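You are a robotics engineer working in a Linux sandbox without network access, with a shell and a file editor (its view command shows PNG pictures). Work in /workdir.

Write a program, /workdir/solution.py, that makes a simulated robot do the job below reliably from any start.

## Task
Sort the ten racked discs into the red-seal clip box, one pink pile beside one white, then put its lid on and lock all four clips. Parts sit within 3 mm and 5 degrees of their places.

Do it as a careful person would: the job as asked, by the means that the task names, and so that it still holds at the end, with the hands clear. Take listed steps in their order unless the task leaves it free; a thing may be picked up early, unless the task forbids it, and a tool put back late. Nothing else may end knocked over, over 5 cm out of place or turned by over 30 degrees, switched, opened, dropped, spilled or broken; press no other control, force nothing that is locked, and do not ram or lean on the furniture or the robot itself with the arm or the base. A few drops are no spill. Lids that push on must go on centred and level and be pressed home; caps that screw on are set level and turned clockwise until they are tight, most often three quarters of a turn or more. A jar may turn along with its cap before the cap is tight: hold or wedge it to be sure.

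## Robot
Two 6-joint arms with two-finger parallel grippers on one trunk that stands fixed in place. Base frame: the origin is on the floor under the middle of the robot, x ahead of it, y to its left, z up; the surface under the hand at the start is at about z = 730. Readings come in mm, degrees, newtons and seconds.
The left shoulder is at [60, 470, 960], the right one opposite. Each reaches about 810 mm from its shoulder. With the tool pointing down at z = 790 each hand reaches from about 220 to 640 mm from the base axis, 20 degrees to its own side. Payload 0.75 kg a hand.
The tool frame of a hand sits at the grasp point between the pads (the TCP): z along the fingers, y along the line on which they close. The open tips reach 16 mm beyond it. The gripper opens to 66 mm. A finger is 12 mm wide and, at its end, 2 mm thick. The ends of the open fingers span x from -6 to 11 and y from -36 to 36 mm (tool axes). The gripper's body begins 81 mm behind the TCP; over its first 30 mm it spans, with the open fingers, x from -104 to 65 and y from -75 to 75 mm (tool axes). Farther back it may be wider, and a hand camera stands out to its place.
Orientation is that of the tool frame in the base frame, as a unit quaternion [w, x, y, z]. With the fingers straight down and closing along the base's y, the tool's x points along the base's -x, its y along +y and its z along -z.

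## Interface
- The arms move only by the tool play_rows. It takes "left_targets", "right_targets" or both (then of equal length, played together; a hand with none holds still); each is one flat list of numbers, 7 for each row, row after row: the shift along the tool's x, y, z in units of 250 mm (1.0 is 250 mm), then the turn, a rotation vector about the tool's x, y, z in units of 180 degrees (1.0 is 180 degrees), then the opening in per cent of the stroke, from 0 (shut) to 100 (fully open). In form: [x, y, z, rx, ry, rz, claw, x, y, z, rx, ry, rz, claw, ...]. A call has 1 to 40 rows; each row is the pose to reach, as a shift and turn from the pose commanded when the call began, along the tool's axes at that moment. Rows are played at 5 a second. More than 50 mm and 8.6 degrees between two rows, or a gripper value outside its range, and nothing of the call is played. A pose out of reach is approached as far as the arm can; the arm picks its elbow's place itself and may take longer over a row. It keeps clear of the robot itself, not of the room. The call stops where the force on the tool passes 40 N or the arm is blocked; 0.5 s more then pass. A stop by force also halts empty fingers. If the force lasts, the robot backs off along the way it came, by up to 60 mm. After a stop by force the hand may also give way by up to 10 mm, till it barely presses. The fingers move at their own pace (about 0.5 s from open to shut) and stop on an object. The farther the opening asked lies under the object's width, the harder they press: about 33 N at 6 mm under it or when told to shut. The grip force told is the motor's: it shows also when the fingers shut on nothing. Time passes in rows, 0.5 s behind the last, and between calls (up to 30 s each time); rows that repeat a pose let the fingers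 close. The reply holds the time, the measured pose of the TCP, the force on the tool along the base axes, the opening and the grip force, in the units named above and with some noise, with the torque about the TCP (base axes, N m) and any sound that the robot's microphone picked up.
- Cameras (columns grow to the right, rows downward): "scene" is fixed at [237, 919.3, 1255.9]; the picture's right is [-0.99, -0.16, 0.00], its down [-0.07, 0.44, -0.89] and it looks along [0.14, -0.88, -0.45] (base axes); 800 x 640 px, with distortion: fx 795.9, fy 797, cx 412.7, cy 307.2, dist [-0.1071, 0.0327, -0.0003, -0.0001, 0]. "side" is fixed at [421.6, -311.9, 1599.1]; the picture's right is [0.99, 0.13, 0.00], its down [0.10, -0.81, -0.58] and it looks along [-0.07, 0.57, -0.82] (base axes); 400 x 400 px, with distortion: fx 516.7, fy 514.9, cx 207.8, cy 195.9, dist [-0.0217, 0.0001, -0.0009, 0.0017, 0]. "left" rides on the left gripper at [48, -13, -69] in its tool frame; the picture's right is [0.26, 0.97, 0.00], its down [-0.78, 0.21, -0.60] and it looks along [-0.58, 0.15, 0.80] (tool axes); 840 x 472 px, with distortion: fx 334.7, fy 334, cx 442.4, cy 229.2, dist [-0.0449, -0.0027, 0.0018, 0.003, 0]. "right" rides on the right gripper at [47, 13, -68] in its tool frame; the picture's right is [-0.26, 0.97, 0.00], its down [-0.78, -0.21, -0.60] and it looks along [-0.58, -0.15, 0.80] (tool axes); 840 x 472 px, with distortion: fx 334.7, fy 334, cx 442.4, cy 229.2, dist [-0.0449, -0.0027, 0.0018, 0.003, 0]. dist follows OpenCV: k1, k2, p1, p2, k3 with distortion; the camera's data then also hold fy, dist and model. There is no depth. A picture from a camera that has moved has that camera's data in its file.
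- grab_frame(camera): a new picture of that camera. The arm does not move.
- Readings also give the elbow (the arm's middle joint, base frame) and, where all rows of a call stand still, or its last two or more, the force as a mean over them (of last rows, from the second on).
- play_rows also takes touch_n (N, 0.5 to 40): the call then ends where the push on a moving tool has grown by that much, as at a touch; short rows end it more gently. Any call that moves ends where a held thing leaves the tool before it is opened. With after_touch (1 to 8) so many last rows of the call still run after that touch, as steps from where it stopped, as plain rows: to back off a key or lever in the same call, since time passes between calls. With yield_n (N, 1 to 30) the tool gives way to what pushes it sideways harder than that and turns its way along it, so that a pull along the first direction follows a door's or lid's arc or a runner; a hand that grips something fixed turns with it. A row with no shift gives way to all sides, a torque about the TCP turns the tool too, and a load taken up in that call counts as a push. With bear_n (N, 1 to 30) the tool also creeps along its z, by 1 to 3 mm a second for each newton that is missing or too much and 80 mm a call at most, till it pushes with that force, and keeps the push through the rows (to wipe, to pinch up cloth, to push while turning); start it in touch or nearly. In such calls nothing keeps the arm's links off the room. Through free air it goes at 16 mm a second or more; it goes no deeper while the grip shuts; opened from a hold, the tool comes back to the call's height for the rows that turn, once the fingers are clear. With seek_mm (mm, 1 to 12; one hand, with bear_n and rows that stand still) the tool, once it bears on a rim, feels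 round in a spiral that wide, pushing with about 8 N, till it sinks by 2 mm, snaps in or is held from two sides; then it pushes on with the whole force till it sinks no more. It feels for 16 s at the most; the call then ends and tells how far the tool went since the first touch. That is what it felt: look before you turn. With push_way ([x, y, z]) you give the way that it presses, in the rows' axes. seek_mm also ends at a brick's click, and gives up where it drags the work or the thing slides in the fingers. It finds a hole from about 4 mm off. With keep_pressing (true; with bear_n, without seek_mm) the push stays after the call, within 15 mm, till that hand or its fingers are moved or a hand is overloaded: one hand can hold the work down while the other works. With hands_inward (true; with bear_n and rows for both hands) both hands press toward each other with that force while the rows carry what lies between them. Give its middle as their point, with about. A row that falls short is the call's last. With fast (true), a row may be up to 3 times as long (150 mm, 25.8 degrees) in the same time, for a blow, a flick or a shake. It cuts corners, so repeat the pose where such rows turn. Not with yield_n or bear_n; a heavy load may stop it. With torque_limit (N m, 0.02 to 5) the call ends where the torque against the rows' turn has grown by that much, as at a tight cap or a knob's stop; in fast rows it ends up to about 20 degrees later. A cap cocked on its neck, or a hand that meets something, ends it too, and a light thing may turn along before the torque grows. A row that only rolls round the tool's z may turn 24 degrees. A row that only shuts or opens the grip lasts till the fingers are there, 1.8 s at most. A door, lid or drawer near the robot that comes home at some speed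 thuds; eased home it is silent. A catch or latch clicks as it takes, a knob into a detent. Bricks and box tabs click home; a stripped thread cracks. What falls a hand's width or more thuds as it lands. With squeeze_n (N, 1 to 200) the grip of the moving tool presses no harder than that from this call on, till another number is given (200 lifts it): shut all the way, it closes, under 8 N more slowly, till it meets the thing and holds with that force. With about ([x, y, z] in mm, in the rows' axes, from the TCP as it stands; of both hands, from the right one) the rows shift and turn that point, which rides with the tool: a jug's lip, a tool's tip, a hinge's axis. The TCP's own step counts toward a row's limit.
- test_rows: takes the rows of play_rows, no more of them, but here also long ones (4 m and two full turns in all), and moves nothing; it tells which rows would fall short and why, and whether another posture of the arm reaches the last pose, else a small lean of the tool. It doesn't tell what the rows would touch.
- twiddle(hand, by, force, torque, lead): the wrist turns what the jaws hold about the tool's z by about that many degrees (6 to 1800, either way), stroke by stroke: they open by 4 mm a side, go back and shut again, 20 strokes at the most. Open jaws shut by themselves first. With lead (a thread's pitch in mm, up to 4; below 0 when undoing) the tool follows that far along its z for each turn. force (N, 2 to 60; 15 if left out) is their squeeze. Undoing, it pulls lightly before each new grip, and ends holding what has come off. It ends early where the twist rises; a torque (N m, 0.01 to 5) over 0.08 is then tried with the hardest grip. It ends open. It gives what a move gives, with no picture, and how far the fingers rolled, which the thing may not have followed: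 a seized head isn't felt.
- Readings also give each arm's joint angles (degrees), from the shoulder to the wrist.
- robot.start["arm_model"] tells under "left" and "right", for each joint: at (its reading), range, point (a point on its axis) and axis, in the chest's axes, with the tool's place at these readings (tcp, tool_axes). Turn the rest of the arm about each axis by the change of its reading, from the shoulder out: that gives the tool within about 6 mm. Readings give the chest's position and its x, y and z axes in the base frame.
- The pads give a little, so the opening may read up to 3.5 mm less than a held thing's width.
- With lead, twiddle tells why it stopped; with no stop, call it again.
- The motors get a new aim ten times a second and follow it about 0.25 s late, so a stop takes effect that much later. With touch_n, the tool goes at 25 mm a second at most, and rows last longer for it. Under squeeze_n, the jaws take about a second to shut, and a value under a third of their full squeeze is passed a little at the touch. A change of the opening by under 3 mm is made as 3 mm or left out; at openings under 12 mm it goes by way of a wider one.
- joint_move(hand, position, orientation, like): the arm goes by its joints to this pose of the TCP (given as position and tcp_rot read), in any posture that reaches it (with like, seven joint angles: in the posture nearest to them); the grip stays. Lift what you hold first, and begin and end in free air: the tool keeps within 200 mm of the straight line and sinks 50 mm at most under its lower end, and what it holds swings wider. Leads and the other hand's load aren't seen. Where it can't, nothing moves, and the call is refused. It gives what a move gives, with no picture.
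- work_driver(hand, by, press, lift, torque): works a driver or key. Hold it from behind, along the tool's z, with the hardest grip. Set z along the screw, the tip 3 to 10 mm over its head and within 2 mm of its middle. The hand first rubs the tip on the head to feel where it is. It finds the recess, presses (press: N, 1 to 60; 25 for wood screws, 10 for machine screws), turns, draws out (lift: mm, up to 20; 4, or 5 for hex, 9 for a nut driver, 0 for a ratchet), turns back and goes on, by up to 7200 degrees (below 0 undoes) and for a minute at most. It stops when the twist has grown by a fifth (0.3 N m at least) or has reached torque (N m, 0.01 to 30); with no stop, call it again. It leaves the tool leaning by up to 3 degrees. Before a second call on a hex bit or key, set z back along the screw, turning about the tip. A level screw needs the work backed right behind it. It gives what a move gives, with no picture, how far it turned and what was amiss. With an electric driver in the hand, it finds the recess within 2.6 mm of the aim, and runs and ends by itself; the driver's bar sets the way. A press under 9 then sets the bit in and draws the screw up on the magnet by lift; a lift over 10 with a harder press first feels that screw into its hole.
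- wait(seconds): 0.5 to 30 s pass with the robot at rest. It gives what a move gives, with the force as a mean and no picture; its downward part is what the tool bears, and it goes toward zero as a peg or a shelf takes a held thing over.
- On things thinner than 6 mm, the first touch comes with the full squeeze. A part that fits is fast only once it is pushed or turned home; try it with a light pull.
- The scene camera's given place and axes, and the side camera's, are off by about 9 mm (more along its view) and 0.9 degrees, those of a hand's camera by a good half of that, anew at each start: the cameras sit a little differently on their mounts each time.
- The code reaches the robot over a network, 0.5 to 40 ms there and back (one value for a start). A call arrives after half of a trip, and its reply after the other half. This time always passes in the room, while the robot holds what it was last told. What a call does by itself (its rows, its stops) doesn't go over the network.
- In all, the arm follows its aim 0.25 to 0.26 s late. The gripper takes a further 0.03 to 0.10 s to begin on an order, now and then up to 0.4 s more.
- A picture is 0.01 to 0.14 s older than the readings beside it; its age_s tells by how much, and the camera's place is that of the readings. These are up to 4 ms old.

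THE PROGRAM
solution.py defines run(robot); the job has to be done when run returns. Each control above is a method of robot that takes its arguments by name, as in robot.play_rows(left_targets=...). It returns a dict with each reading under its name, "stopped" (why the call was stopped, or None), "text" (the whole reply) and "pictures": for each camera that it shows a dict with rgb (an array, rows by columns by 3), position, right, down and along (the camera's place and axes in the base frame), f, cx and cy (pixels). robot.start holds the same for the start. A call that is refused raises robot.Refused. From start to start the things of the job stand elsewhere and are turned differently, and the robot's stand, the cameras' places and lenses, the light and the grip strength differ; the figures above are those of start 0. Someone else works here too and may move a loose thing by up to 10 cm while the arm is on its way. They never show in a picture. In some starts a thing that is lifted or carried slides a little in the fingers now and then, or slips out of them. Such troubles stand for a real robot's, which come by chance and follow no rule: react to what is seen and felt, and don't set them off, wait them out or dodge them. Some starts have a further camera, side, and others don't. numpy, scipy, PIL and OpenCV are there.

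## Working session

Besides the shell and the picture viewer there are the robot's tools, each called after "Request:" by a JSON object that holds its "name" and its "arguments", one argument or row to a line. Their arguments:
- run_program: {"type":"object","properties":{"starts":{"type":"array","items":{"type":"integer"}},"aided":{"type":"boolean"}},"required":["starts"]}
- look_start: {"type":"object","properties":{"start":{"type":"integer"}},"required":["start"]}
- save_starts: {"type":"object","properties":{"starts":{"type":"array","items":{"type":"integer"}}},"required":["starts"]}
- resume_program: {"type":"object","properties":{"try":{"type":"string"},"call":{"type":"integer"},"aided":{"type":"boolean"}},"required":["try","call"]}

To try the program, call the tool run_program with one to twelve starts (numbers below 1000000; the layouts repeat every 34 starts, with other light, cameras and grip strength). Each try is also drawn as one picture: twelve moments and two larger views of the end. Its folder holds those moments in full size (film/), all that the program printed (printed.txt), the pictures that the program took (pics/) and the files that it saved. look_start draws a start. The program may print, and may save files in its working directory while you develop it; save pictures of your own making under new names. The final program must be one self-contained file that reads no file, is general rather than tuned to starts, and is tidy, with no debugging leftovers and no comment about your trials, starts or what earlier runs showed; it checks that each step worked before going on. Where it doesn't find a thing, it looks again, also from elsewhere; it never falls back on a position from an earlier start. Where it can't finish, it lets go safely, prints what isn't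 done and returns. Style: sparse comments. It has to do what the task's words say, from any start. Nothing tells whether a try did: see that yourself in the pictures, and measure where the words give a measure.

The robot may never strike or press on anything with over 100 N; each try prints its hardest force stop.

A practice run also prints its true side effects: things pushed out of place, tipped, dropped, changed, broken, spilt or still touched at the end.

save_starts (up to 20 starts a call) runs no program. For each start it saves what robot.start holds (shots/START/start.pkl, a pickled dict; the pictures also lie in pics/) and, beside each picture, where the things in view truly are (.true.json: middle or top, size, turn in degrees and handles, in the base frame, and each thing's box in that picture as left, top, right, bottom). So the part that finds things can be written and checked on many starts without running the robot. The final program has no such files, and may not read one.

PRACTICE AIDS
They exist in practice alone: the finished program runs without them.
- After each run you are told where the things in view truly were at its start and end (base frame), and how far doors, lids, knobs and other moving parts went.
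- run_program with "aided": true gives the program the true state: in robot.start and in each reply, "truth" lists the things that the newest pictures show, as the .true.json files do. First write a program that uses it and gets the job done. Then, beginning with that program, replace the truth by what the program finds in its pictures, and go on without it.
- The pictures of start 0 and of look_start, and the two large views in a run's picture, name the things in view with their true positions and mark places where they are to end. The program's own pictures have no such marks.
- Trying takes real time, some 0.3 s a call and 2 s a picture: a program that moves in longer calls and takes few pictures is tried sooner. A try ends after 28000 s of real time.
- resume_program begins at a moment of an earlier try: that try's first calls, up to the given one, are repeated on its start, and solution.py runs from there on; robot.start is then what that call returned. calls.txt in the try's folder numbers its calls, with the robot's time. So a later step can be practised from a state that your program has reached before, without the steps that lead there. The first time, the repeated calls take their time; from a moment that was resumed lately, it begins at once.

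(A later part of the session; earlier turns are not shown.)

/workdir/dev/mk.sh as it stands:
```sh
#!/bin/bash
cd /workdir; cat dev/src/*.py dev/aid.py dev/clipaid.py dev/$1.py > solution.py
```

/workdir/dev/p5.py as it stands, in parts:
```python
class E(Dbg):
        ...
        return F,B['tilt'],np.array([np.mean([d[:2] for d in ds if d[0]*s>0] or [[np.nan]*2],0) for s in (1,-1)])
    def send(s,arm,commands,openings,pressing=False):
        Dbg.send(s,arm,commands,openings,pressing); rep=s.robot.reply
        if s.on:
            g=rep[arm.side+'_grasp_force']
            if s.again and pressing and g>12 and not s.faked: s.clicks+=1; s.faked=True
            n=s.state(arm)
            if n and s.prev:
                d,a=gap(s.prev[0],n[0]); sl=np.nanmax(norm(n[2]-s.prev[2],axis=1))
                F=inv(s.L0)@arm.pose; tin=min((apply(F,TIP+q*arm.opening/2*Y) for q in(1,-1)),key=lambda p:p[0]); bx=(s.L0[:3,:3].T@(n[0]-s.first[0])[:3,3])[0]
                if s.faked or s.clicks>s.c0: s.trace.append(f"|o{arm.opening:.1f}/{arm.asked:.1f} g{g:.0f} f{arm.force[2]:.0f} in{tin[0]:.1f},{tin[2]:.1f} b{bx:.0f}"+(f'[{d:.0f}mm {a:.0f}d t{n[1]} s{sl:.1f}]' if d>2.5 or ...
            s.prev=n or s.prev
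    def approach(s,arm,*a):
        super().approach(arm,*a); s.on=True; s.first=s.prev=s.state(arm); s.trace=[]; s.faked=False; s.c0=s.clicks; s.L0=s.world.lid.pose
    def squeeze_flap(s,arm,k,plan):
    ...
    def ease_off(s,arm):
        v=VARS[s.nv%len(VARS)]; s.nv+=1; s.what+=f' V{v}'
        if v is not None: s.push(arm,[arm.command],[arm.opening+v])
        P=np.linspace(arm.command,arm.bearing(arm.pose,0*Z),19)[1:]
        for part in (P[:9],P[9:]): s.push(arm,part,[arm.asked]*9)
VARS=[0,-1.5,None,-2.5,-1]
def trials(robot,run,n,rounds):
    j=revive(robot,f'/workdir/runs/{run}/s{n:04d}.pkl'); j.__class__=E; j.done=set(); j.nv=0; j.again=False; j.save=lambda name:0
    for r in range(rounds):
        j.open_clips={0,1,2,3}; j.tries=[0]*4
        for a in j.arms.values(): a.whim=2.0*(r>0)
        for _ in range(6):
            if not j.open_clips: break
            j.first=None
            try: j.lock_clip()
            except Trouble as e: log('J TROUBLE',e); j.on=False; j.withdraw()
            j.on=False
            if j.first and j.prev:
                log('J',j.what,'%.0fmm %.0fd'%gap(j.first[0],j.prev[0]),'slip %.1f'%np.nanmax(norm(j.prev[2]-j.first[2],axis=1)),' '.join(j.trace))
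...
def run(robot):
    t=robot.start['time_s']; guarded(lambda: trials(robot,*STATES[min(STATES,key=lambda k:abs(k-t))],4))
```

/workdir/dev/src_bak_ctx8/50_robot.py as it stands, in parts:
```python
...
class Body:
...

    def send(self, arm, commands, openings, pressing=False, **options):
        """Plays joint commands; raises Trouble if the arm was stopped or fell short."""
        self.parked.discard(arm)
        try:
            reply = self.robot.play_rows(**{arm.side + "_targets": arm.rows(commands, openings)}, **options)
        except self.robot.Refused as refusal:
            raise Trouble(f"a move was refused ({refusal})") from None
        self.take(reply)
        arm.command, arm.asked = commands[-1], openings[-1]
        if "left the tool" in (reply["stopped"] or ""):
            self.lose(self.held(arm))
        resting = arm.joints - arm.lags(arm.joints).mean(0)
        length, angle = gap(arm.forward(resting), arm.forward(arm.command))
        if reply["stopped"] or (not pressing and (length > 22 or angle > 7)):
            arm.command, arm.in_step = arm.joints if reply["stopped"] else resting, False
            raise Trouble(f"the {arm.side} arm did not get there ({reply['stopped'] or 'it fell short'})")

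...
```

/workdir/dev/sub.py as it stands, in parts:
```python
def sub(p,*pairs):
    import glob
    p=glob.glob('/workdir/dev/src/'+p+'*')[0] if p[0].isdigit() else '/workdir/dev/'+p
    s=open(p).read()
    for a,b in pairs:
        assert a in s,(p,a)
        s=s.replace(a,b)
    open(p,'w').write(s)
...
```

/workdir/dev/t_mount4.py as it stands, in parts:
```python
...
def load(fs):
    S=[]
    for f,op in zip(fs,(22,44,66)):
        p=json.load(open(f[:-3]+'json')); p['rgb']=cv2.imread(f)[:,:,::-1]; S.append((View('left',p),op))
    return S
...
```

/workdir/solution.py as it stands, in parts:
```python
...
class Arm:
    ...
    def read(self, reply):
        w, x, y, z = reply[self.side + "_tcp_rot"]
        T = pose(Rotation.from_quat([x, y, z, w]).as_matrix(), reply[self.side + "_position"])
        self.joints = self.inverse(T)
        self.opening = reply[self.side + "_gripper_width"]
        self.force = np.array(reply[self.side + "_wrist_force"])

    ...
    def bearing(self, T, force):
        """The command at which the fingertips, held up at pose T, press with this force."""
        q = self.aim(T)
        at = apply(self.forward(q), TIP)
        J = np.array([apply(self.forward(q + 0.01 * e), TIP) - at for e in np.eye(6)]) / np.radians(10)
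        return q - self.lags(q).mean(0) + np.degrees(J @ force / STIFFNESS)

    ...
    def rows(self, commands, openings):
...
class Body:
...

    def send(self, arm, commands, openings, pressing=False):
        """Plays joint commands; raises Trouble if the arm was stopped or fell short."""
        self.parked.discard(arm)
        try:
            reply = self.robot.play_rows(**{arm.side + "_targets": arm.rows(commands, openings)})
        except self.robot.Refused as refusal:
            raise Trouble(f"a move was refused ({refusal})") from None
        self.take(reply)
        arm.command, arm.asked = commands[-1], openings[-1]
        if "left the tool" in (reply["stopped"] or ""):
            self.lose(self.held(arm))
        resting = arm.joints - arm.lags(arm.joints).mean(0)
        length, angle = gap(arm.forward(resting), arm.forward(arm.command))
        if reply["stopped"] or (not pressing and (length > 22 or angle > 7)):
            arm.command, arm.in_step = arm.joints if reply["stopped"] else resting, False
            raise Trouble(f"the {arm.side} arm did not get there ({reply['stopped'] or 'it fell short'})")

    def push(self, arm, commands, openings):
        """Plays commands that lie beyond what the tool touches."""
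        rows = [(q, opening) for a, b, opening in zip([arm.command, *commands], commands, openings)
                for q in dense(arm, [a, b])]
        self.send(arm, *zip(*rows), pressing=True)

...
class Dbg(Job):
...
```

```bash
cd /workdir; ls -d runs/077*; for d in runs/077*; do echo $d; grep "^J" $d/log.txt | cut -c1-330; done
```

```text
runs/077_start111
runs/077_start111
J l k1 (-48, 0, 90, 0) V0 5mm 0d slip 2.9 |o50.9/45.5 g19 f20 in-47.4,-1.6 b-1C |o51.7/50.9 g4 f22 in-51.2,-1.7 b-4[4mm 0d t0 s2.4] |o51.5/50.9 g3 f11 in-51.2,-1.6 b-4 |o51.3/50.9 g2 f-2 in-51.0,-1.3 b-5 |o50.6/50.9 g0 f-8 in-43.8,13.5 b-5 |o50.6/50.9 g0 f-8 in-32.2,43.3 b-5
J l k3 (-48, 0, -90, 0) V-1.5 7mm 6d slip 5.2 |o51.7/45.5 g19 f19 in-49.4,-1.2 b-4C |o51.8/50.2 g4 f20 in-49.3,-1.3 b-4 |o51.8/50.2 g5 f8 in-49.6,-1.1 b-4 |o50.6/50.2 g0 f-1 in-48.8,-0.4 b-5 |o50.6/50.2 g0 f-9 in-45.1,13.3 b-5 |o50.6/50.2 g0 f-7 in-36.1,42.2 b-5
J l k0 (-48, 0, 90, 0) VNone 4mm 0d slip 1.0 |o51.1/45.5 g17 f19 in-48.3,-1.2 b0C |o50.2/45.5 g14 f10 in-47.8,-1.1 b0 |o47.3/45.5 g6 f-1 in-46.5,-1.3 b-3[3mm 1d t0 s0.9] |o45.7/45.5 g0 f-8 in-43.5,14.2 b-3 |o45.7/45.5 g0 f-7 in-34.9,44.6 b-3
J l k2 (-48, 0, -90, -20) V-2.5 4mm 1d slip 1.2 |o51.7/48.5 g10 f23 in-48.2,0.2 b-1C |o51.7/49.2 g10 f23 in-48.3,0.3 b-1 |o51.3/49.2 g9 f13 in-48.1,0.4 b-1 |o49.7/49.2 g0 f-0 in-48.1,1.2 b-4 |o49.5/49.2 g0 f-5 in-42.8,17.1 b-4 |o49.5/49.2 g0 f-0 in-33.5,45.0 b-4
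J l k3 (-48, 0, -90, 0) V-1 3mm 1d slip 0.5 |o52.9/48.5 g13 f19 in-49.4,-1.5 b-1 |o53.3/51.9 g4 f18 in-49.7,-1.4 b-1 |o53.3/51.9 g4 f9 in-49.7,-1.0 b-2 |o52.7/51.9 g2 f-0 in-49.7,-0.7 b-2 |o52.0/51.9 g0 f-9 in-46.3,18.6 b-2 |o52.0/51.9 g0 f-9 in-37.5,51.7 b-2
J l k1 (-48, 0, 90, 0) V0 5mm 0d slip 15.4 |o51.3/45.5 g18 f22 in-47.7,-1.4 b-1 |o52.0/51.3 g4 f26 in-51.4,-1.6 b-5[4mm 0d t0 s16.9] |o52.0/51.3 g4 f12 in-51.3,-1.5 b-5 |o51.1/51.3 g1 f-1 in-50.4,-0.9 b-5 |o50.8/51.3 g0 f-8 in-45.3,15.5 b-5 |o50.8/51.3 g0 f-7 in-35.2,45.7 b-5
J l k0 (-48, 6.699999999999999, 90, 0) V-1.5 2mm 0d slip 0.8 |o52.6/48.5 g12 f20 in-49.2,-1.4 b-1 |o52.9/51.1 g4 f17 in-49.3,-1.4 b-1 |o52.6/51.1 g4 f11 in-49.7,-1.3 b-1 |o52.0/51.1 g2 f-3 in-49.8,-1.1 b-2 |o51.5/51.1 g0 f-8 in-45.6,12.5 b-2 |o51.5/51.1 g0 f-7 in-37.2,40.7 b-2
J l k2 (-48, 0, -90, -20) VNone 3mm 1d slip 0.8 |o50.9/45.5 g19 f22 in-47.8,0.1 b-1 |o50.2/45.5 g16 f11 in-47.3,0.2 b-1 |o46.3/45.5 g4 f1 in-44.4,0.3 b-3 |o45.2/45.5 g0 f-6 in-38.6,13.8 b-3 |o45.2/45.5 g0 f2 in-30.1,42.8 b-3
J l k1 (-48, 0, 90, 0) V-2.5 2mm 1d slip 1.1 |o53.3/48.5 g16 f23 in-49.6,-1.4 b-1 |o53.5/50.8 g7 f22 in-49.7,-1.5 b-1 |o53.5/50.8 g7 f10 in-50.0,-1.7 b-1 |o52.6/50.8 g5 f-1 in-49.0,-1.6 b-1 |o51.1/50.8 g0 f-7 in-43.9,12.1 b-2 |o51.1/50.8 g0 f-7 in-34.6,41.1 b-2
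J l k3 (-48, 0, -90, 0) V-1 9mm 14d slip 12.7 |o50.0/45.5 g16 f23 in-46.2,-1.4 b-2 |o50.4/49.0 g4 f20 in-46.3,-1.3 b-2 |o50.4/49.0 g4 f9 in-46.4,-1.2 b-2 |o49.0/49.0 g0 f-8 in-41.7,19.5 b-2 |o49.0/49.0 g0 f-8 in-31.9,52.0 b-2
J l k2 (-48, 0, -90, -10) V0 4mm 0d slip 1.8 |o52.0/48.5 g13 f21 in-48.5,-0.8 b-1 |o53.8/52.0 g5 f24 in-52.0,-0.8 b-4[3mm 1d t0 s1.3] |o53.3/52.0 g3 f12 in-52.0,-0.7 b-4 |o52.6/52.0 g1 f-1 in-51.4,-0.3 b-4 |o52.4/52.0 g0 f-7 in-46.2,13.1 b-4 |o52.4/52.0 g0 f1 in-37.0,40.1 b-4
J l k0 (-48, 0, 90, 0) V-1.5 6mm 5d slip 7.8 |o51.7/45.5 g18 f18 in-48.1,-1.5 b-1 |o51.8/50.2 g7 f18 in-48.1,-1.4 b-1 |o51.8/50.2 g7 f8 in-48.3,-1.3 b-1 |o49.9/50.2 g0 f-0 in-48.2,-0.6 b-4[5mm 5d t0 s8.2] |o49.9/50.2 g0 f-8 in-45.1,15.3 b-4 |o49.9/50.2 g0 f-6 in-37.0,45.8 b-4
J l k1 (-48, 0, 90, 0) VNone 7mm 6d slip 6.4 |o52.7/48.5 g12 f23 in-49.2,-1.4 b-1 |o52.6/48.5 g11 f12 in-49.2,-1.3 b-1 |o52.0/48.5 g11 f2 in-48.8,-1.2 b-1 |o49.0/48.5 g0 f-8 in-43.3,11.0 b-7[6mm 6d t0 s6.6] |o49.0/48.5 g0 f-6 in-34.7,39.6 b-7
J l k0 (-48, 0, 90, 0) V-2.5 4mm 0d slip 0.2 |o50.6/45.5 g16 f21 in-48.7,-1.5 b-2 |o50.8/48.1 g10 f20 in-48.8,-1.5 b-2 |o50.8/48.1 g10 f11 in-48.9,-1.6 b-2 |o49.9/48.1 g7 f-0 in-48.4,-1.6 b-2 |o47.9/48.1 g0 f-8 in-42.6,11.2 b-3 |o47.9/48.1 g0 f-7 in-31.8,37.1 b-3
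J l k3 (-48, 0, -90, 0) V-1 2mm 0d slip 2.4 |o52.0/48.5 g13 f19 in-47.5,-1.6 b0 |o52.6/51.0 g4 f19 in-47.9,-1.6 b-1 |o52.4/51.0 g4 f10 in-48.0,-1.3 b-1 |o52.0/51.0 g2 f-2 in-47.6,-1.1 b-1 |o51.1/51.0 g0 f-8 in-42.2,13.7 b-1[2mm 0d t0 s2.4] |o51.1/51.0 g0 f-8 in-32.7,41.8 b-1
J l k2 (-48, 0, -90, -10) V0 5mm 0d slip 2.1 |o52.6/48.5 g14 f20 in-49.5,-1.2 b-1 |o54.2/52.6 g5 f23 in-53.1,-1.1 b-5[4mm 0d t0 s2.1] |o53.6/52.6 g3 f11 in-53.1,-1.0 b-5 |o53.5/52.6 g2 f0 in-53.1,-0.7 b-5 |o52.9/52.6 g0 f-7 in-48.8,12.1 b-5 |o52.9/52.6 g0 f-7 in-41.9,40.5 b-5
```

```bash
cd /workdir; cat dev/aid.py dev/clipaid.py; cat dev/src/00_head.py | sed -n 1,119p
```

```text
import re,pickle,time,sys,types,os,traceback
np.set_printoptions(precision=1,suppress=True,linewidth=200)
_m=types.ModuleType('sol'); sys.modules['sol']=_m
def _register():
    for _n,_c in list(globals().items()):
        if isinstance(_c,type) and _c.__module__ in(__name__,'sol','builtins') and _n in('Arm','World','Thing','Disc','Job','Dbg','E','View','Trouble'):
            _c.__module__='sol'; setattr(_m,_n,_c)
_log=open('log.txt','w',buffering=1)
def log(*a): print(*a,file=_log)
def truth(rep):
    t=rep.get('truth',[]); return t['things'] if isinstance(t,dict) else t
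class Proxy:
    def __init__(s,r,n=0): s._r=r; s.n=n; s.t=0; s.pic=0; s.reply=r.start; s.things=[]; s.known={re.sub(r'[-\d.]+','',l)[:25] for l in r.start['text'].split('\n')}
    def __getattr__(s,k):
        a=getattr(s._r,k)
        if k in('start','Refused'): return a
        def call(*x,**kw):
            s.n+=1; rep=a(*x,**kw); s.reply=rep; s.t=rep.get("time_s",s.t)
            if k=='grab_frame': s.things=truth(rep); s.pic+=1
            extra=[l[:200] for l in rep['text'].split('\n') if 'heard' in l or re.sub(r'[-\d.]+','',l)[:25] not in s.known]
            s.known|={re.sub(r'[-\d.]+','',l)[:25] for l in extra}
            if extra or rep['stopped']: log(f'   #{s.n}',k,rep['stopped'],extra)
            return rep
        return call
def mark(view,world,name,seen=()):
    im=(255*(np.clip(view.rgb[:,:,::-1],0,255)/255.)**.7).astype(np.uint8).copy()
    for t in world.things:
        if t.local is None or not t.tracked: continue
        uv=view.pixels(apply(t.pose,world.outline(view,t).points))
        for p in uv[view.shows(uv)] if len(uv) else ():
            if abs(p).max()<2000: cv2.circle(im,(int(p[0]*16),int(p[1]*16)),12,(0,255,0) if t in seen else (0,0,255),-1,cv2.LINE_AA,4)
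    cv2.imwrite(name+'.jpg',im,[1,88])
def terr(T,t): return np.r_[T[:2,3]-t['centre'][:2],(heading(T)-t['yaw']+90)%180-90]
class Done(Exception): pass
class Dbg(Job):
    def lid_misfit(s):
        m=super().lid_misfit(); log('  misfit',np.round(m,1),untwist(inv(s.world.box.pose)@s.world.lid.pose),[(t['centre'],t['yaw'],t['tilt']) for t in s.robot.things if t['name'].startswith('red-seal')]); return m
    most=7; stop_at=None
    def names(s):
        w=s.world; return {w.racks[0]:'r0',w.racks[1]:'r1',w.box:'box',w.lid:'lid',w.disc:'disc',w.piles['pink']:'P',w.piles['white']:'W',w.wall:'wall'}
    def save(s,name):
        r=s.robot; s.robot=None; v=s.__dict__.pop('view',None); s.pic=r.pic; s.truth=r.things; _register(); pickle.dump(s,open(name+'.pkl','wb')); s.robot=r; s.view=v
    def look(s,arm,*a,**k):
        s.save(f'l{s.robot.n+1:04d}')
        s.ln=s.robot.n+1; b=arm.pose; t=time.process_time(); seen=super().look(arm,*a,**k); t=time.process_time()-t; s.report(arm,b,seen,t); return seen
    def watch_disc(s):
        w=s.world; n=s.robot.n+1; th=s.robot.things; b=w.disc.local.copy(); pic=Job.picture; vs=[]
        def p(name): vs.append(pic(s,name)); return vs[-1]
        s.picture=p; super().watch_disc(); del s.picture
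        if not vs: return
        mark(vs[0],w,f'w{n:04d}',[t for t in w.things if t.share>.55]); s.robot.things=th
        log(f'  scene#{n}',' '.join(f'{s.names()[x]}:{x.count}/{x.visible}' for x in [*w.loose,w.disc]),'slide',w.disc.local[:3,3]-b[:3,3])
    def report(s,arm,b,seen,t):
        w=s.world; n=s.ln; mark(s.view,w,f'v{n:04d}',seen); N=s.names()
        o=f'  #{n} {arm.side[0]} t{t:.1f} o{arm.opening:.1f} corr{arm.pose[:3,3]-b[:3,3]} '+' '.join(f"{'' if x in seen else '!'}{N[x]}:{x.count}/{x.visible}" for x in w.things if x.local is not None and x.tracked and (x.visible>=10 or x in seen))
        for x,nm in((w.box,'red-seal clip box'),(w.lid,'red-seal lid')):
            for tr in s.robot.things:
                if tr['name']==nm and x.local is not None and x in seen: o+=f' E{N[x]}{terr(x.pose,tr)}'
        if isinstance(w.disc.parent,Arm): o+=f' held{untwist(w.disc.local)[:4]}'
        B=s.true_box()
        if isinstance(w.disc.parent,Arm) and B is not None and norm(w.disc.pose[:2,3]-B[:2,3])<100:
            e=(inv(w.box.pose)@w.disc.pose)[:3,3]; ds=[apply(inv(B),t['centre']) for t in s.robot.things if t['name']=='greeting disc']
            if ds: o+=f' inbox{e} err{e-min(ds,key=lambda d:norm(d-e))}'
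        if w.disc.parent is w.box and B is not None:
            e=w.disc.local[:3,3]; ds=[(apply(inv(B),t['centre']),t['tilt']) for t in s.robot.things if t['name']=='greeting disc' and 3<t['tilt']<177 and t['centre'][2]<765]
            o+=f' LEAN{e} slope{np.degrees(np.arccos(abs(w.disc.pose[2,1]))):.0f} finger{apply(inv(w.box.pose)@arm.pose,TIP)[1]:.1f} true'+' '.join(f'{p}T{t}' for p,t in ds)
        if isinstance(w.lid.parent,Arm): o+=f' heldlid{w.lid.local[:3,3]} tilt{np.degrees(w.lid.pose[2,:2])}'
        log(o)
    def next_step(s):
        f=super().next_step()
        if f is None: return None
        if f.__name__==s.stop_at: s.save(f's{s.robot.n:04d}'); log('stop',s.robot.n); raise Done()
        def step():
            r=s.robot; s.save(f's{r.n:04d}')
            w=s.world
            log(f'== #{r.n} {f.__name__} t={r.t:.0f} wall={w.wall.pose[0,3]:.0f},{w.wall.pose[1,3]:.0f},{heading(w.wall.pose):.1f},s{w.wall_score:.0f}',' '.join(f'{d.red/max(d.weight,1):.2f}' for d in w.racked+[w.current]*bool(w.current)))
            try: f()
            except Trouble as e:
                log('TROUBLE',e); s.nt=getattr(s,'nt',0)+1
                if s.nt>=s.most: raise Done()
                raise
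            s.after(f.__name__)
        return step
    def true_box(s):
        B=[t for t in s.robot.things if t['name']=='red-seal clip box']
        if not B or s.world.box.local is None: return None
        B=level(*B[0]['centre'][:2],TABLE,B[0]['yaw'])
        return B@spin(0,0,180) if B[:,0]@s.world.box.pose[:,0]<0 else B
    def plan_lay(s,arm,colour,held):
        b=super().plan_lay(arm,colour,held)
        if s.world.disc.parent is arm: log('  plan',colour,b)
        return b
    def after(s,name):
        w=s.world; B=s.true_box()
        if name=='lay_disc' and B is not None:
            ds=[(apply(inv(B),t['centre']),t['tilt']) for t in s.robot.things if t['name']=='greeting disc']
            log('  true piles',' '.join(f'{p}'+('' if t in(0,180) else f'T{t}') for p,t in sorted(ds,key=lambda d:(d[0][0]>0,d[0][2])) if abs(p[0])<75 and abs(p[1])<50))
        if name=='lay_disc': log('  est piles',[p.local[:2,3] for p in w.piles.values() if p.local is not None],'ASTRAY'*len(s.astray))
def revive(robot,path):
    _register(); j=pickle.load(open(path,'rb')); j.robot=Proxy(robot,int(path[-8:-4])); return j
def guarded(f):
    try: f()
    except Done: pass
    except Exception: log(traceback.format_exc()); print(traceback.format_exc()[-900:])
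def flaps(j): return ' '.join(f"{t['name'][8:11]}{t['now']:.1f}" for t in j.robot.things if 'dot' in t['name'])
def state(j,arm,k,what):
    rep=j.robot.last
    v=j.picture(arm.side); mark(v,j.world,f'v{j.robot.n:04d}'); w=j.world
    F=inv(w.lid.pose@spin(0,0,90*k)@shift(HINGE[k%2],0,0))@arm.pose
    tips=sorted((apply(F,TIP+s*arm.opening/2*Y) for s in(1,-1)),key=lambda p:p[0])
    log(f'  #{j.robot.n}',what,f"o{arm.opening:.1f} g{rep[arm.side+'_grasp_force']:.0f} f{arm.force@(w.lid.pose@spin(0,0,90*k))[:3,:3]} in{tips[0][::2]} out{tips[1][::2]} roll{np.degrees(np.arcsin(-F[0,2])):.1f}",flaps(j),[(t['centre'],t['tilt']) for t in j.robot.things if t['name'].startswith('red-seal')])


"""Sort the racked discs into the clip box, put its lid on and lock the clips.

Lengths are in mm, angles in degrees, poses are 4 x 4 matrices.
"""
import contextlib
import itertools

import cv2
import numpy as np
from scipy.linalg import block_diag
from scipy.ndimage import maximum_filter1d
from scipy.spatial import ConvexHull, distance_matrix
from scipy.spatial.transform import Rotation

inv, norm = np.linalg.inv, np.linalg.norm
X, Y, Z = np.eye(3)
RNG = np.random.default_rng(0)
SIDES = ("left", "right")
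TABLE, TABLE_EDGE = 730.0, 250.0
BENCH_EDGE, BENCH_TOP = 185.0, 835.0

DISC_R, DISC_T, DISC_PITCH = 35.0, 1.2, 1.5
SLOTS = (-72.0, -36.0, 0.0, 36.0, 72.0)
RACK = np.array([41.2, 90.3, 27.5])
DISC_IN_RACK = 45.0
BOX = np.array([79.5, 52.0, 60.0])
BOX_FLOOR = 2.2
PILE_X = 35.3
# The lid's frame lies in the plane of its seal.
LID = np.array([82.5, 55.0])
LID_ON_TABLE, LID_ON_BLOCK, LID_ON_BOX = 7.5, 48.25, 63.6
BLOCK = np.array([45.0, 25.0, 45.0])
HINGE = np.array([83.0, 54.4])
FLAP_HALF, FLAP_LENGTH = (28.7, 52.5), 21.0


class Trouble(Exception):
    """A step could not be done."""


# ---------------------------------------------------------------- geometry

def turn(v):
    return Rotation.from_rotvec(np.radians(v)).as_matrix()


def rotvec(R):
    return Rotation.from_matrix(R[:3, :3]).as_rotvec(degrees=True)


def pose(R=np.eye(3), p=(0, 0, 0)):
    T = np.eye(4)
    T[:3, :3], T[:3, 3] = R, p
    return T


def shift(x, y, z):
    return pose(p=(x, y, z))


def up(height):
    return shift(0, 0, height)


def spin(x, y, z):
    return pose(turn((x, y, z)))


def twist(v):
    return pose(turn(v[3:]), v[:3])


def untwist(T):
    return np.r_[T[:3, 3], rotvec(T)]


def apply(T, P):
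    return np.asarray(P, float) @ T[:3, :3].T + T[:3, 3]


def unit(v):
    return v / (norm(v, axis=-1, keepdims=True) + 1e-12)


def heading(T):
    return np.degrees(np.arctan2(T[1, 0], T[0, 0]))


def level(x, y, z, yaw):
    return pose(turn((0, 0, yaw)), (x, y, z))


def adjoint(T):
    """Turns a small motion of a frame into that of a frame which sits at T in it."""
    back, A = T[:3, :3].T, np.zeros((6, 6))
    A[:3, :3] = A[3:, 3:] = back
    A[:3, 3:] = back @ np.radians(np.cross(np.eye(3), T[:3, 3])).T
    return A


def blend(A, B, t):
    R = A[:3, :3] @ turn(t * rotvec(inv(A) @ B))
    return pose(R, A[:3, 3] + t * (B[:3, 3] - A[:3, 3]))


def gap(A, B):
    return norm(A[:3, 3] - B[:3, 3]), norm(rotvec(inv(A) @ B))


def grid(*axes):
    return np.stack(np.meshgrid(*axes, indexing="ij"), -1).reshape(-1, len(axes)).astype(float)


def circle(radius, count):
    a = np.radians((np.arange(count) + 0.5) * 360 / count)
    return radius * np.c_[np.cos(a), 0 * a, np.sin(a)]


DOWN = spin(0, 180, 0)
```

```bash
cd /workdir; cat dev/sub.py; python3 - <<'E'
exec(open('dev/sub.py').read())
sub('50',('def send(self, arm, commands, openings, pressing=False):','def send(self, arm, commands, openings, pressing=False, **options):'),
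 ('arm.rows(commands, openings)})','arm.rows(commands, openings)}, **options)'))
E
python3 - <<'E'
s=open('/workdir/dev/p5.py').read()
s=s.replace("def send(s,arm,commands,openings,pressing=False):\n        Dbg.send(s,arm,commands,openings,pressing);","def send(s,arm,commands,openings,pressing=False,**o):\n        try: Dbg.send(s,arm,commands,openings,pressing,**o)\n        except Trouble as e:\n            if s.on: s.trace.append('TR:'+str(e)[-40:])\n            raise\n       ")
s=s.replace("if s.faked or s.clicks>s.c0: s.trace","if s.faked or s.clicks>s.c0 or d>2.5 or a>2.5 or sl>1.5: s.trace")
s=s.replace("s.trace.append(f\"|o{","s.trace.append(f\"|{s.robot.n-s.n0} o{").replace("s.trace=[];","s.trace=[]; s.n0=s.robot.n;")
i=s.index("        if v is not None: s.push"); j=s.index("def trials")
s=s[:i]+'''        for f in v: s.send(arm,[arm.command]*2,[arm.asked]*2,True,squeeze_n=f)
        P=np.linspace(arm.command,arm.bearing(arm.pose,0*Z),19)[1:]
        for part in (P[:9],P[9:]): s.push(arm,part,[arm.asked]*9)
    def look(s,arm):
        if s.on: s.on=False; s.send(arm,[arm.command],[arm.asked],squeeze_n=200)
        return super().look(arm)
VARS=[(10,5,2,1),(1,),(4,)]
'''+s[j:]
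s=s.replace("-t))],4))","-t))],3))")
open('/workdir/dev/p5.py','w').write(s)
E
dev/mk.sh p5; python3 -c "import ast;ast.parse(open('/workdir/solution.py').read())"
```

```text
def sub(p,*pairs):
    import glob
    p=glob.glob('/workdir/dev/src/'+p+'*')[0] if p[0].isdigit() else '/workdir/dev/'+p
    s=open(p).read()
    for a,b in pairs:
        assert a in s,(p,a)
        s=s.replace(a,b)
    open(p,'w').write(s)
def between(p,a,b,new):
    import glob
    p=glob.glob('/workdir/dev/src/'+p+'*')[0] if p[0].isdigit() else '/workdir/dev/'+p
    s=open(p).read(); i=s.index(a); j=s.index(b,i) if b else len(s)
    open(p,'w').write(s[:i]+new+s[j:])
```

Request:
{"name": "resume_program", "arguments": {
  "try": "062_start111",
  "call": 474,
  "aided": true
}}

```text
start 111: the program ran to its end; ended at 1034 s after 547 calls; force stops 1, the hardest at 72 N; side effects: none; picture: runs/078_start111/film.png
truly, at the start (base frame, mm): red-seal clip box middle [338.0, 102.0, 760.0], turned -42.0 degrees; greeting disc middle [340.0, 297.0, 775.0], turned -67.0 degrees; greeting disc middle [373.0, 311.0, 775.0], turned -67.0 degrees; greeting disc middle [406.0, 325.0, 775.0], turned -67.0 degrees; greeting disc middle [440.0, 339.0, 775.0], turned -67.0 degrees; greeting disc middle [473.0, 353.0, 775.0], turned -67.0 degrees; greeting disc middle [228.0, -94.0, 775.0], turned -99.0 degrees; greeting disc middle [263.0, -100.0, 775.0], turned -99.0 degrees; greeting disc middle [299.0, -106.0, 775.0], turned -99.0 degrees; greeting disc middle [334.0, -112.0, 775.0], turned -99.0 degrees; greeting disc middle [370.0, -118.0, 775.0], turned -99.0 degrees; red-seal lid middle [493.0, 10.0, 776.0], turned -111.0 degrees; red lid one-dot clip middle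 [460.0, -76.0, 780.0], turned to 0.0 degrees (shut 90.0, open 0.0); red lid four-dot clip middle [433.0, 33.0, 780.0], turned to 0.0 degrees (shut 90.0, open 0.0); disc rack middle [299.0, -106.0, 744.0], turned -99.0 degrees; disc rack middle [406.0, 325.0, 744.0], turned -67.0 degrees
truly, at the end (base frame, mm): red-seal clip box middle [313.0, 100.0, 760.0], turned 37.0 degrees; greeting disc middle [285.0, 79.0, 734.0], turned -46.0 degrees; greeting disc middle [343.0, 120.0, 733.0], turned -68.0 degrees; greeting disc middle [285.0, 80.0, 733.0], turned -49.0 degrees; greeting disc middle [283.0, 82.0, 736.0], turned -65.0 degrees; greeting disc middle [344.0, 117.0, 735.0], turned -72.0 degrees; greeting disc middle [343.0, 114.0, 739.0], turned -75.0 degrees; greeting disc middle [282.0, 84.0, 737.0], turned -74.0 degrees; greeting disc middle [346.0, 116.0, 736.0], turned -54.0 degrees; greeting disc middle [284.0, 83.0, 738.0], turned -94.0 degrees; greeting disc middle [290.0, 79.0, 741.0], turned -89.0 degrees; red-seal lid middle [313.0, 99.0, 792.0], turned 36.0 degrees; red lid four-dot clip middle [346.0, 55.0, 785.0], turned to 90.0 degrees (shut 90.0, open 0.0); red lid one-dot clip middle [380.0, 149.0, 785.0], turned to 90.0 degrees (shut 90.0, open 0.0); red lid two-dot clip middle [280.0, 144.0, 785.0], turned to 90.0 degrees (shut 90.0, open 0.0); red lid three-dot clip middle [247.0, 50.0, 785.0], turned to 90.0 degrees (shut 90.0, open 0.0)
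truly, parts that move: red lid one-dot clip turns from 90 (shut) to 0 (open) degrees: 0 at the start, 0 to 90 on the way, 90 at the end; red lid four-dot clip turns from 90 (shut) to 0 (open) degrees: 0 at the start, 0 to 90 on the way, 90 at the end; red lid three-dot clip turns from 90 (shut) to 0 (open) degrees: 0 at the start, 0 to 90 on the way, 90 at the end; red lid two-dot clip turns from 90 (shut) to 0 (open) degrees: 0 at the start, 0 to 90 on the way, 90 at the end
```

```bash
cd /workdir; for d in runs/078*; do grep "^J" $d/log.txt | cut -c1-520; done; grep -n "^   #" runs/078*/log.txt | grep -v click | cut -c1-250 | head
```

```text
J l k1 (-48, 0, 90, 0) V(10, 5, 2, 1) 3mm 5d slip 4.4 |16 o52.7/48.5 g12 f21 in-48.8,-1.8 b0C |18 o52.7/48.5 g12 f21 in-48.8,-1.8 b0 |20 o52.9/48.5 g7 f21 in-48.9,-1.8 b0 |22 o53.3/48.5 g3 f22 in-49.1,-1.8 b0 |24 o53.3/48.5 g4 f22 in-49.1,-1.8 b-1 |26 o53.3/48.5 g3 f12 in-49.2,-1.7 b-1 |28 o47.7/48.5 g6 f1 in-45.8,-1.2 b-3[2mm 5d t0 s4.6] |30 o49.0/48.5 g0 f-8 in-39.6,13.5 b-3 |32 o49.0/48.5 g0 f-8 in-29.6,42.0 b-3
J l k3 (-48, 0, -90, 0) V(1,) 11mm 21d slip 5.0 |2 o60.8/60.8 g0 f9 in0.1,-10.9 b-6[11mm 22d t0 s5.7] |22 o45.2/40.8 g13 f25 in-45.1,-1.2 b-11C |24 o46.4/40.8 g4 f25 in-45.1,-1.3 b-11 |26 o47.5/40.8 g2 f12 in-45.6,-1.3 b-11 |28 o47.0/40.8 g1 f1 in-45.7,-1.0 b-11 |30 o39.8/40.8 g0 f-7 in-36.3,9.9 b-11 |32 o39.8/40.8 g0 f-8 in-23.4,36.0 b-11
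J l k2 (-48, 6.699999999999999, -90, 0) V(4,) 2mm 0d slip 0.4 |18 o50.9/45.5 g17 f21 in-47.8,-1.3 b-1C |20 o51.5/45.5 g4 f22 in-47.9,-1.2 b-1 |22 o51.5/45.5 g4 f11 in-48.1,-1.1 b-1 |24 o50.8/45.5 g2 f-1 in-47.5,-0.7 b-1 |26 o46.1/45.5 g0 f-6 in-38.5,15.8 b-2 |28 o46.1/45.5 g0 f1 in-28.8,43.1 b-2
J l k0 (-48, -6.699999999999999, 90, 0) V(10, 5, 2, 1) 5mm 1d slip 0.6 |20 o48.6/42.5 g18 f19 in-45.8,-1.6 b-1C |22 o48.8/42.5 g10 f18 in-45.8,-1.6 b-1 |24 o48.8/42.5 g7 f20 in-45.8,-1.5 b-1 |26 o49.1/42.5 g4 f19 in-46.0,-1.5 b-1 |28 o49.1/42.5 g4 f19 in-46.0,-1.4 b-1 |30 o48.8/42.5 g2 f4 in-45.6,-1.1 b-1 |32 o41.2/42.5 g0 f-2 in-44.2,0.4 b-6[5mm 0d t0 s0.6] |34 o41.2/42.5 g0 f-8 in-43.1,15.2 b-5 |36 o41.2/42.5 g0 f-8 in-44.4,47.0 b-5
J l k3 (-38, 0, -90, 0) V(1,) 3mm 0d slip 1.1 |16 o44.3/39.2 g15 f18 in-39.1,-1.5 b0 |18 o44.6/39.2 g4 f17 in-39.1,-1.6 b0 |20 o44.6/39.2 g3 f5 in-39.3,-1.1 b0 |22 o39.8/39.2 g1 f2 in-37.7,2.7 b-3[3mm 0d t0 s1.6] |24 o39.8/39.2 g0 f-9 in-33.6,21.8 b-3 |26 o39.8/39.2 g0 f-8 in-23.7,54.2 b-3
J l k1 (-48, 0, 90, 0) V(4,) 2mm 0d slip 0.7 |24 o42.1/36.7 g16 f28 in-35.8,-1.4 b0 |26 o43.0/36.7 g6 f26 in-35.9,-1.5 b0 |28 o43.4/36.7 g4 f12 in-35.5,-1.1 b0 |30 o38.3/36.7 g0 f-2 in-29.6,0.8 b2 |32 o38.3/36.7 g0 f1 in-16.1,17.7 b2 |34 o38.3/36.7 g0 f2 in-2.1,38.8 b2
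J l k2 (-48, 0, 90, 10) V(10, 5, 2, 1) 2mm 0d slip 0.5 |14 o55.4/51.5 g13 f28 in-49.2,-0.6 b2 |16 o55.6/51.5 g10 f28 in-49.4,-0.5 b2 |18 o55.8/51.5 g7 f31 in-49.4,-0.6 b2 |20 o56.2/51.5 g5 f30 in-49.5,-0.5 b2 |22 o56.3/51.5 g4 f29 in-49.6,-0.6 b2 |24 o56.5/51.5 g3 f18 in-50.3,-0.7 b2 |26 o56.5/51.5 g3 f6 in-50.2,-0.6 b2 |28 o51.7/51.5 g0 f2 in-35.8,17.4 b2 |30 o51.7/51.5 g0 f1 in-20.1,34.7 b2
J l k0 (-48, -6.699999999999999, 90, 0) V(1,) 6mm 4d slip 0.7 |20 o48.1/42.3 g18 f22 in-46.0,-1.5 b-1 |22 o48.8/42.3 g3 f20 in-46.1,-1.4 b-1 |24 o48.6/42.3 g1 f9 in-46.1,-1.4 b-1 |26 o47.2/42.3 g2 f2 in-46.5,-1.0 b-2 |28 o42.7/42.3 g0 f-8 in-42.4,8.8 b-3[4mm 4d t0 s0.7] |30 o42.7/42.3 g0 f-9 in-50.0,38.5 b-3
J l k3 (-48, 0, -90, 0) V(4,) 4mm 1d slip 0.7 |18 o50.0/45.5 g15 f25 in-45.8,-1.5 b-1 |20 o50.6/45.5 g5 f23 in-46.0,-1.3 b-2 |22 o50.4/45.5 g4 f16 in-46.1,-1.2 b-2 |24 o50.4/45.5 g5 f7 in-47.3,-0.8 b-3[3mm 0d t0 s0.5] |26 o46.1/45.5 g0 f-2 in-38.9,9.2 b-3 |28 o46.1/45.5 g0 f-2 in-26.3,32.1 b-3
J TROUBLE a clip did not click
J l k1 (-48, 0, 90, 0) V(10, 5, 2, 1) 28mm 57d slip 6.3 TR: commanded pose is now the measured one) |15 o50.9/51.5 g2 f-0 in-49.7,-1.3 b-11[29mm 59d t1 s4.5] |19 o50.4/51.5 g0 f0 in-49.8,0.6 b-11[2mm 0d t0 s11.7]
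J l k2 (-38, 0, -90, 0) V(1,) 2mm 0d slip 1.0 |16 o45.2/39.2 g19 f20 in-41.2,-1.5 b-1 |18 o45.7/39.2 g4 f20 in-41.3,-1.5 b-1 |20 o45.7/39.2 g4 f8 in-41.6,-1.4 b-1 |22 o45.5/39.2 g3 f-3 in-41.7,-1.3 b-1 |24 o37.6/39.2 g0 f-8 in-29.7,16.9 b-1 |26 o37.6/39.2 g0 f-8 in-16.1,51.3 b-1
J l k0 (-48, 0, 90, 10) V(4,) 3mm 1d slip 1.2 |20 o45.2/41.0 g13 f23 in-42.2,-1.0 b-1 |22 o45.5/41.0 g5 f23 in-42.2,-1.0 b-1 |24 o45.4/41.0 g4 f11 in-42.3,-0.9 b-1 |26 o45.2/41.0 g3 f-2 in-42.7,-0.8 b-1 |28 o40.1/41.0 g0 f-7 in-36.2,15.2 b-3 |30 o40.1/41.0 g0 f-7 in-28.5,46.8 b-3
J l k1 (-48, 0, -90, 0) V(10, 5, 2, 1) 5mm 0d slip 2.2 |16 o54.2/48.5 g18 f20 in-50.4,-1.2 b-1 |18 o54.4/48.5 g10 f20 in-50.4,-1.2 b-1 |20 o54.4/48.5 g7 f21 in-50.7,-1.2 b-1 |22 o54.5/48.5 g4 f20 in-50.7,-1.2 b-1 |24 o54.7/48.5 g4 f21 in-50.9,-1.2 b-1 |26 o54.7/48.5 g4 f11 in-51.0,-1.2 b-1 |28 o50.6/48.5 g11 f1 in-48.2,-1.0 b-2 |30 o48.6/48.5 g0 f-8 in-43.6,10.6 b-5[3mm 0d t0 s2.0] |32 o48.6/48.5 g0 f0 in-35.6,38.2 b-5
1:   #475 play_rows None ['time_s: 550.2', 'left_position: [305.8, 64.2, 848.2]', 'left_tcp_rot: [0.056, 0.409, 0.906, 0.091]', 'left_wrist_force: [-5.0, 9.6, 2.6]', 'left_mean force: [-5.22, 10.17, 2.39]', 'left_torque: [0.2, 0.16, 0.14]', 'left_gri
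44:   #877 play_rows stopped in row 1 (left hand): the force on the tool passed its limit at 72 N (the readings are from after the stop); the commanded pose is now the measured one ['stops so far: 1, the hardest at 72 N', 'stopped in row 1 (left hand
```

```bash
cd /workdir; sed -n '2,12p;40,48p' runs/078*/log.txt | cut -c1-330; head -c 600 runs/078_start111/calls.txt; echo; grep -n "" runs/078_start111/calls.txt | sed -n '868,880p' | cut -c1-200; ls runs/078_start111 | head -30; ls runs/078_start111/pics | wc -l
```

```text
  #476 l t0.1 o61.0 corr[ 0.  -0.1 -0.2] r0:31/31 r1:19/19 lid:91/97 Elid[-0.8 -1.   0.1]
  #479 l t0.1 o61.0 corr[-0.1 -0.  -0.2] r0:29/32 lid:88/96 Elid[-0.8 -1.   0.1]
   #495 play_rows None ['heard: click']
  #514 l t0.1 o49.0 corr[ 0.  -0.1  0. ] r0:43/44 !r1:14/14 lid:90/94 Elid[-1.6 -1.   0.4]
J l k1 (-48, 0, 90, 0) V(10, 5, 2, 1) 3mm 5d slip 4.4 |16 o52.7/48.5 g12 f21 in-48.8,-1.8 b0C |18 o52.7/48.5 g12 f21 in-48.8,-1.8 b0 |20 o52.9/48.5 g7 f21 in-48.9,-1.8 b0 |22 o53.3/48.5 g3 f22 in-49.1,-1.8 b0 |24 o53.3/48.5 g4 f22 in-49.1,-1.8 b-1 |26 o53.3/48.5 g3 f12 in-49.2,-1.7 b-1 |28 o47.7/48.5 g6 f1 in-45.8,-1.2 b-3[2mm 5
  #516 l t0.1 o61.0 corr[-0.4 -0.2  0. ] r0:30/31 !r1:31/39 lid:80/80 Elid[-1.1 -1.2  0.5]
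  #520 l t0.1 o61.0 corr[-0.  -0.1  0. ] r0:23/23 r1:19/19 lid:73/77 Elid[-1.1 -1.3  0.5]
   #545 play_rows None ['heard: click']
  #558 l t0.5 o39.8 corr[ 0.1 -0.1 -0.1] !r1:46/60 lid:75/75 Elid[ 0.2 -1.3  0.2]
J l k3 (-48, 0, -90, 0) V(1,) 11mm 21d slip 5.0 |2 o60.8/60.8 g0 f9 in0.1,-10.9 b-6[11mm 22d t0 s5.7] |22 o45.2/40.8 g13 f25 in-45.1,-1.2 b-11C |24 o46.4/40.8 g4 f25 in-45.1,-1.3 b-11 |26 o47.5/40.8 g2 f12 in-45.6,-1.3 b-11 |28 o47.0/40.8 g1 f1 in-45.7,-1.0 b-11 |30 o39.8/40.8 g0 f-7 in-36.3,9.9 b-11 |32 o39.8/40.8 g0 f-8 in-23.
  #560 l t0.1 o60.8 corr[ 0.   0.2 -0.1] r1:72/72 lid:84/91 Elid[-0.5 -1.4  0.1]
  #854 l t0.1 o46.1 corr[-0.   0.2 -0.2] r0:17/17 r1:36/36 lid:60/62 Elid[-1.  -1.1  0.4]
J l k3 (-48, 0, -90, 0) V(4,) 4mm 1d slip 0.7 |18 o50.0/45.5 g15 f25 in-45.8,-1.5 b-1 |20 o50.6/45.5 g5 f23 in-46.0,-1.3 b-2 |22 o50.4/45.5 g4 f16 in-46.1,-1.2 b-2 |24 o50.4/45.5 g5 f7 in-47.3,-0.8 b-3[3mm 0d t0 s0.5] |26 o46.1/45.5 g0 f-2 in-38.9,9.2 b-3 |28 o46.1/45.5 g0 f-2 in-26.3,32.1 b-3
  #856 l t0.1 o61.0 corr[ 0.1 -0.  -0. ] r0:56/56 !r1:14/14 lid:91/91 Elid[-0.8 -1.1  0.4]
  #860 l t0.1 o61.0 corr[ 0.  -0.1 -0.1] r0:46/46 !r1:13/13 lid:87/87 Elid[-0.7 -1.1  0.3]
   #877 play_rows stopped in row 1 (left hand): the force on the tool passed its limit at 72 N (the readings are from after the stop); the commanded pose is now the measured one ['stops so far: 1, the hardest at 72 N', 'stopped in row 1 (left hand): the force on the tool passed its limit at 72 N (the readings are from after the 
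  #895 l t0.3 o50.4 corr[-0.   0.1  0.2] r0:59/59 r1:35/36 lid:89/92 Elid[-1.3 -0.4  0.3]
J TROUBLE a clip did not click
J l k1 (-48, 0, 90, 0) V(10, 5, 2, 1) 28mm 57d slip 6.3 TR: commanded pose is now the measured one) |15 o50.9/51.5 g2 f-0 in-49.7,-1.3 b-11[29mm 59d t1 s4.5] |19 o50.4/51.5 g0 f0 in-49.8,0.6 b-11[2mm 0d t0 s11.7]
  #899 l t0.1 o50.4 corr[-0.1  0.3 -0.2] !r1:11/25 lid:86/86 Elid[-1.4 -0.5  0.3]
1 0.9 s joint_move
2 3.4 s play_rows
3 4.9 s play_rows
4 4.9 s grab_frame
5 6.5 s play_rows
6 6.5 s grab_frame
7 8.0 s play_rows
8 8.0 s grab_frame
9 9.4 s joint_move
10 12.2 s play_rows
11 13.9 s play_rows
12 13.9 s grab_frame
13 16.2 s play_rows
14 16.3 s grab_frame
15 17.8 s play_rows
16 17.8 s grab_frame
17 21.1 s play_rows
18 23.6 s play_rows
19 23.6 s grab_frame
20 27.8 s play_rows
21 27.8 s grab_frame
22 30.9 s play_rows
23 30.9 s grab_frame
24 34.1 s play_rows
25 34.1 s grab_frame
26 38.0 s play_rows
27 42.0 s play_rows
28 42.0 s grab_frame
29 44.6 s play_rows
30 44.6 s grab_frame
31 4
868:868 900.9 s grab_frame
869:869 902.1 s play_rows
870:870 902.1 s grab_frame
871:871 902.9 s play_rows
872:872 902.9 s grab_frame
873:873 904.1 s play_rows
874:874 904.2 s grab_frame
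875:875 905.4 s play_rows
876:876 905.4 s grab_frame
877:877 906.5 s play_rows
878:878 908.1 s play_rows
879:879 908.1 s grab_frame
880:880 909.0 s play_rows
calls.txt
film
film.png
log.txt
pics
printed.txt
solution.py
v0476.jpg
v0479.jpg
v0514.jpg
v0516.jpg
v0520.jpg
v0558.jpg
v0560.jpg
v0564.jpg
v0598.jpg
v0600.jpg
v0604.jpg
v0646.jpg
v0648.jpg
v0652.jpg
v0684.jpg
v0686.jpg
v0690.jpg
v0730.jpg
v0732.jpg
v0736.jpg
v0772.jpg
v0774.jpg
v0778.jpg
498
```

```bash
cd /workdir; ls runs/078_start111/pics | sed -n '1,6p'; ls runs/078_start111/pics | grep -c png; ls runs/078_start111/pics | grep png | sed -n '20,28p;198,212p' | tr '\n' ' '; cat dev/tile.py
```

```text
1001_scene.json
1001_scene.png
1003_scene.json
1003_scene.png
1005_scene.json
1005_scene.png
249
1043_scene.png 1045_scene.png 1047_scene.png 1049_scene.png 1051_scene.png 1053_scene.png 1055_scene.png 1057_scene.png 1059_scene.png 882_scene.png 884_scene.png 886_scene.png 888_scene.png 890_scene.png 892_scene.png 894_scene.png 896_scene.png 898_scene.png 900_scene.png 902_left.png 904_left.png 908_left.png 912_scene.png 914_scene.png import sys,cv2,numpy as np
# tile.py scale ncols gamma files...
sc=float(sys.argv[1]); nc=int(sys.argv[2]); g=float(sys.argv[3]); ims=[]
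for f in sys.argv[4:]:
    crop=None
    if '@' in f: f,c=f.split('@'); crop=[int(x) for x in c.split(',')]
    im=cv2.imread(f)
    if crop: im=im[crop[1]:crop[3],crop[0]:crop[2]]
    im=(255*(im/255.)**g).astype(np.uint8)
    im=cv2.resize(im,None,fx=sc,fy=sc,interpolation=cv2.INTER_AREA if sc<1 else cv2.INTER_CUBIC)
    cv2.putText(im,f.split('/')[-1][:-4],(5,15),0,0.5,(0,255,255),1); ims.append(im)
H=max(i.shape[0] for i in ims); W=max(i.shape[1] for i in ims)
ims=[cv2.copyMakeBorder(i,0,H-i.shape[0],0,W-i.shape[1],0) for i in ims]
while len(ims)%nc: ims.append(ims[0]*0)
cv2.imwrite('/workdir/dev/m.png',np.vstack([np.hstack(ims[i:i+nc]) for i in range(0,len(ims),nc)]))
```

```bash
cd /workdir/runs/078_start111/pics; ls | grep png | awk -F_ '$1>=521 && $1<=532 || $1>=862 && $1<=886' | sort -n | tr '\n' ' '; python3 -c "
import json;print(json.load(open('882_scene.json')))" | cut -c1-400
```

```text
522_left.png 524_left.png 527_left.png 528_scene.png 530_scene.png 532_scene.png 862_left.png 864_left.png 868_left.png 872_scene.png 874_scene.png 876_scene.png 878_scene.png 880_scene.png 882_scene.png 884_scene.png 886_scene.png {'position': [161.3, -694.9, 1118.4], 'right': [0.9757, -0.2192, 0.0], 'down': [-0.0584, -0.26, -0.9638], 'along': [0.2113, 0.9404, -0.2665], 'f': 795.9, 'cx': 412.7, 'cy': 307.2, 'fy': 797.0, 'dist': [-0.1071, 0.0327, -0.0003, -0.0001, 0], 'model': 'radial', 'age_s': 0.103}
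```

```bash
cd /workdir/runs/078_start111/pics; python3 /workdir/dev/tile.py 1.5 3 0.6 528_scene.png@250,250,530,480 530_scene.png@250,250,530,480 532_scene.png@250,250,530,480 880_scene.png@250,250,530,480 882_scene.png@250,250,530,480 884_scene.png@250,250,530,480
```

```text
(no output)
```

View /workdir/dev/m.png

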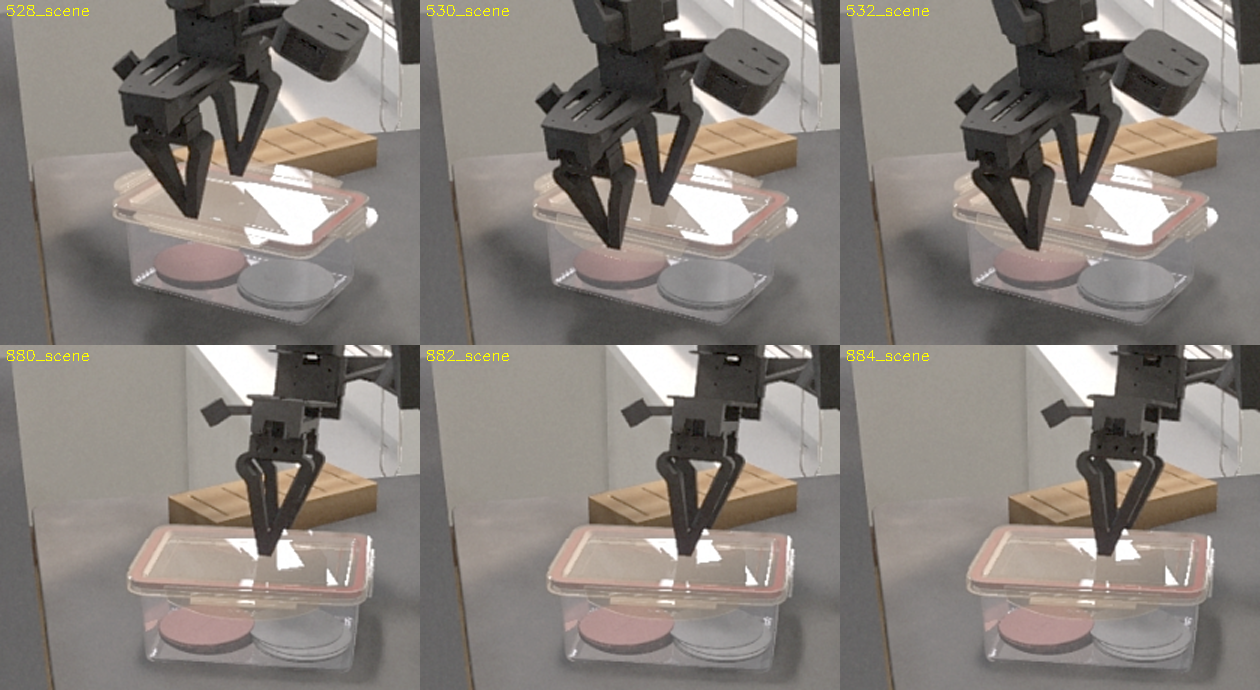

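```bash
cd /workdir/runs/078_start111/pics; ls | grep png | awk -F_ '$1>=564 && $1<=576 || $1>=908 && $1<=932' | sort -n | tr '\n' ' '; C=@230,230,550,490; python3 /workdir/dev/tile.py 1.2 3 0.6 $(ls | grep scene.png | awk -F_ '$1>=569 && $1<=574 || $1>=922 && $1<=929' | sort -n | head -6| sed "s/$/$C/")
```

```text
564_left.png 568_left.png 572_scene.png 574_scene.png 576_scene.png 908_left.png 912_scene.png 914_scene.png 916_scene.png 918_scene.png 920_scene.png 922_scene.png 924_scene.png 927_scene.png 929_scene.png 931_scene.png 
```

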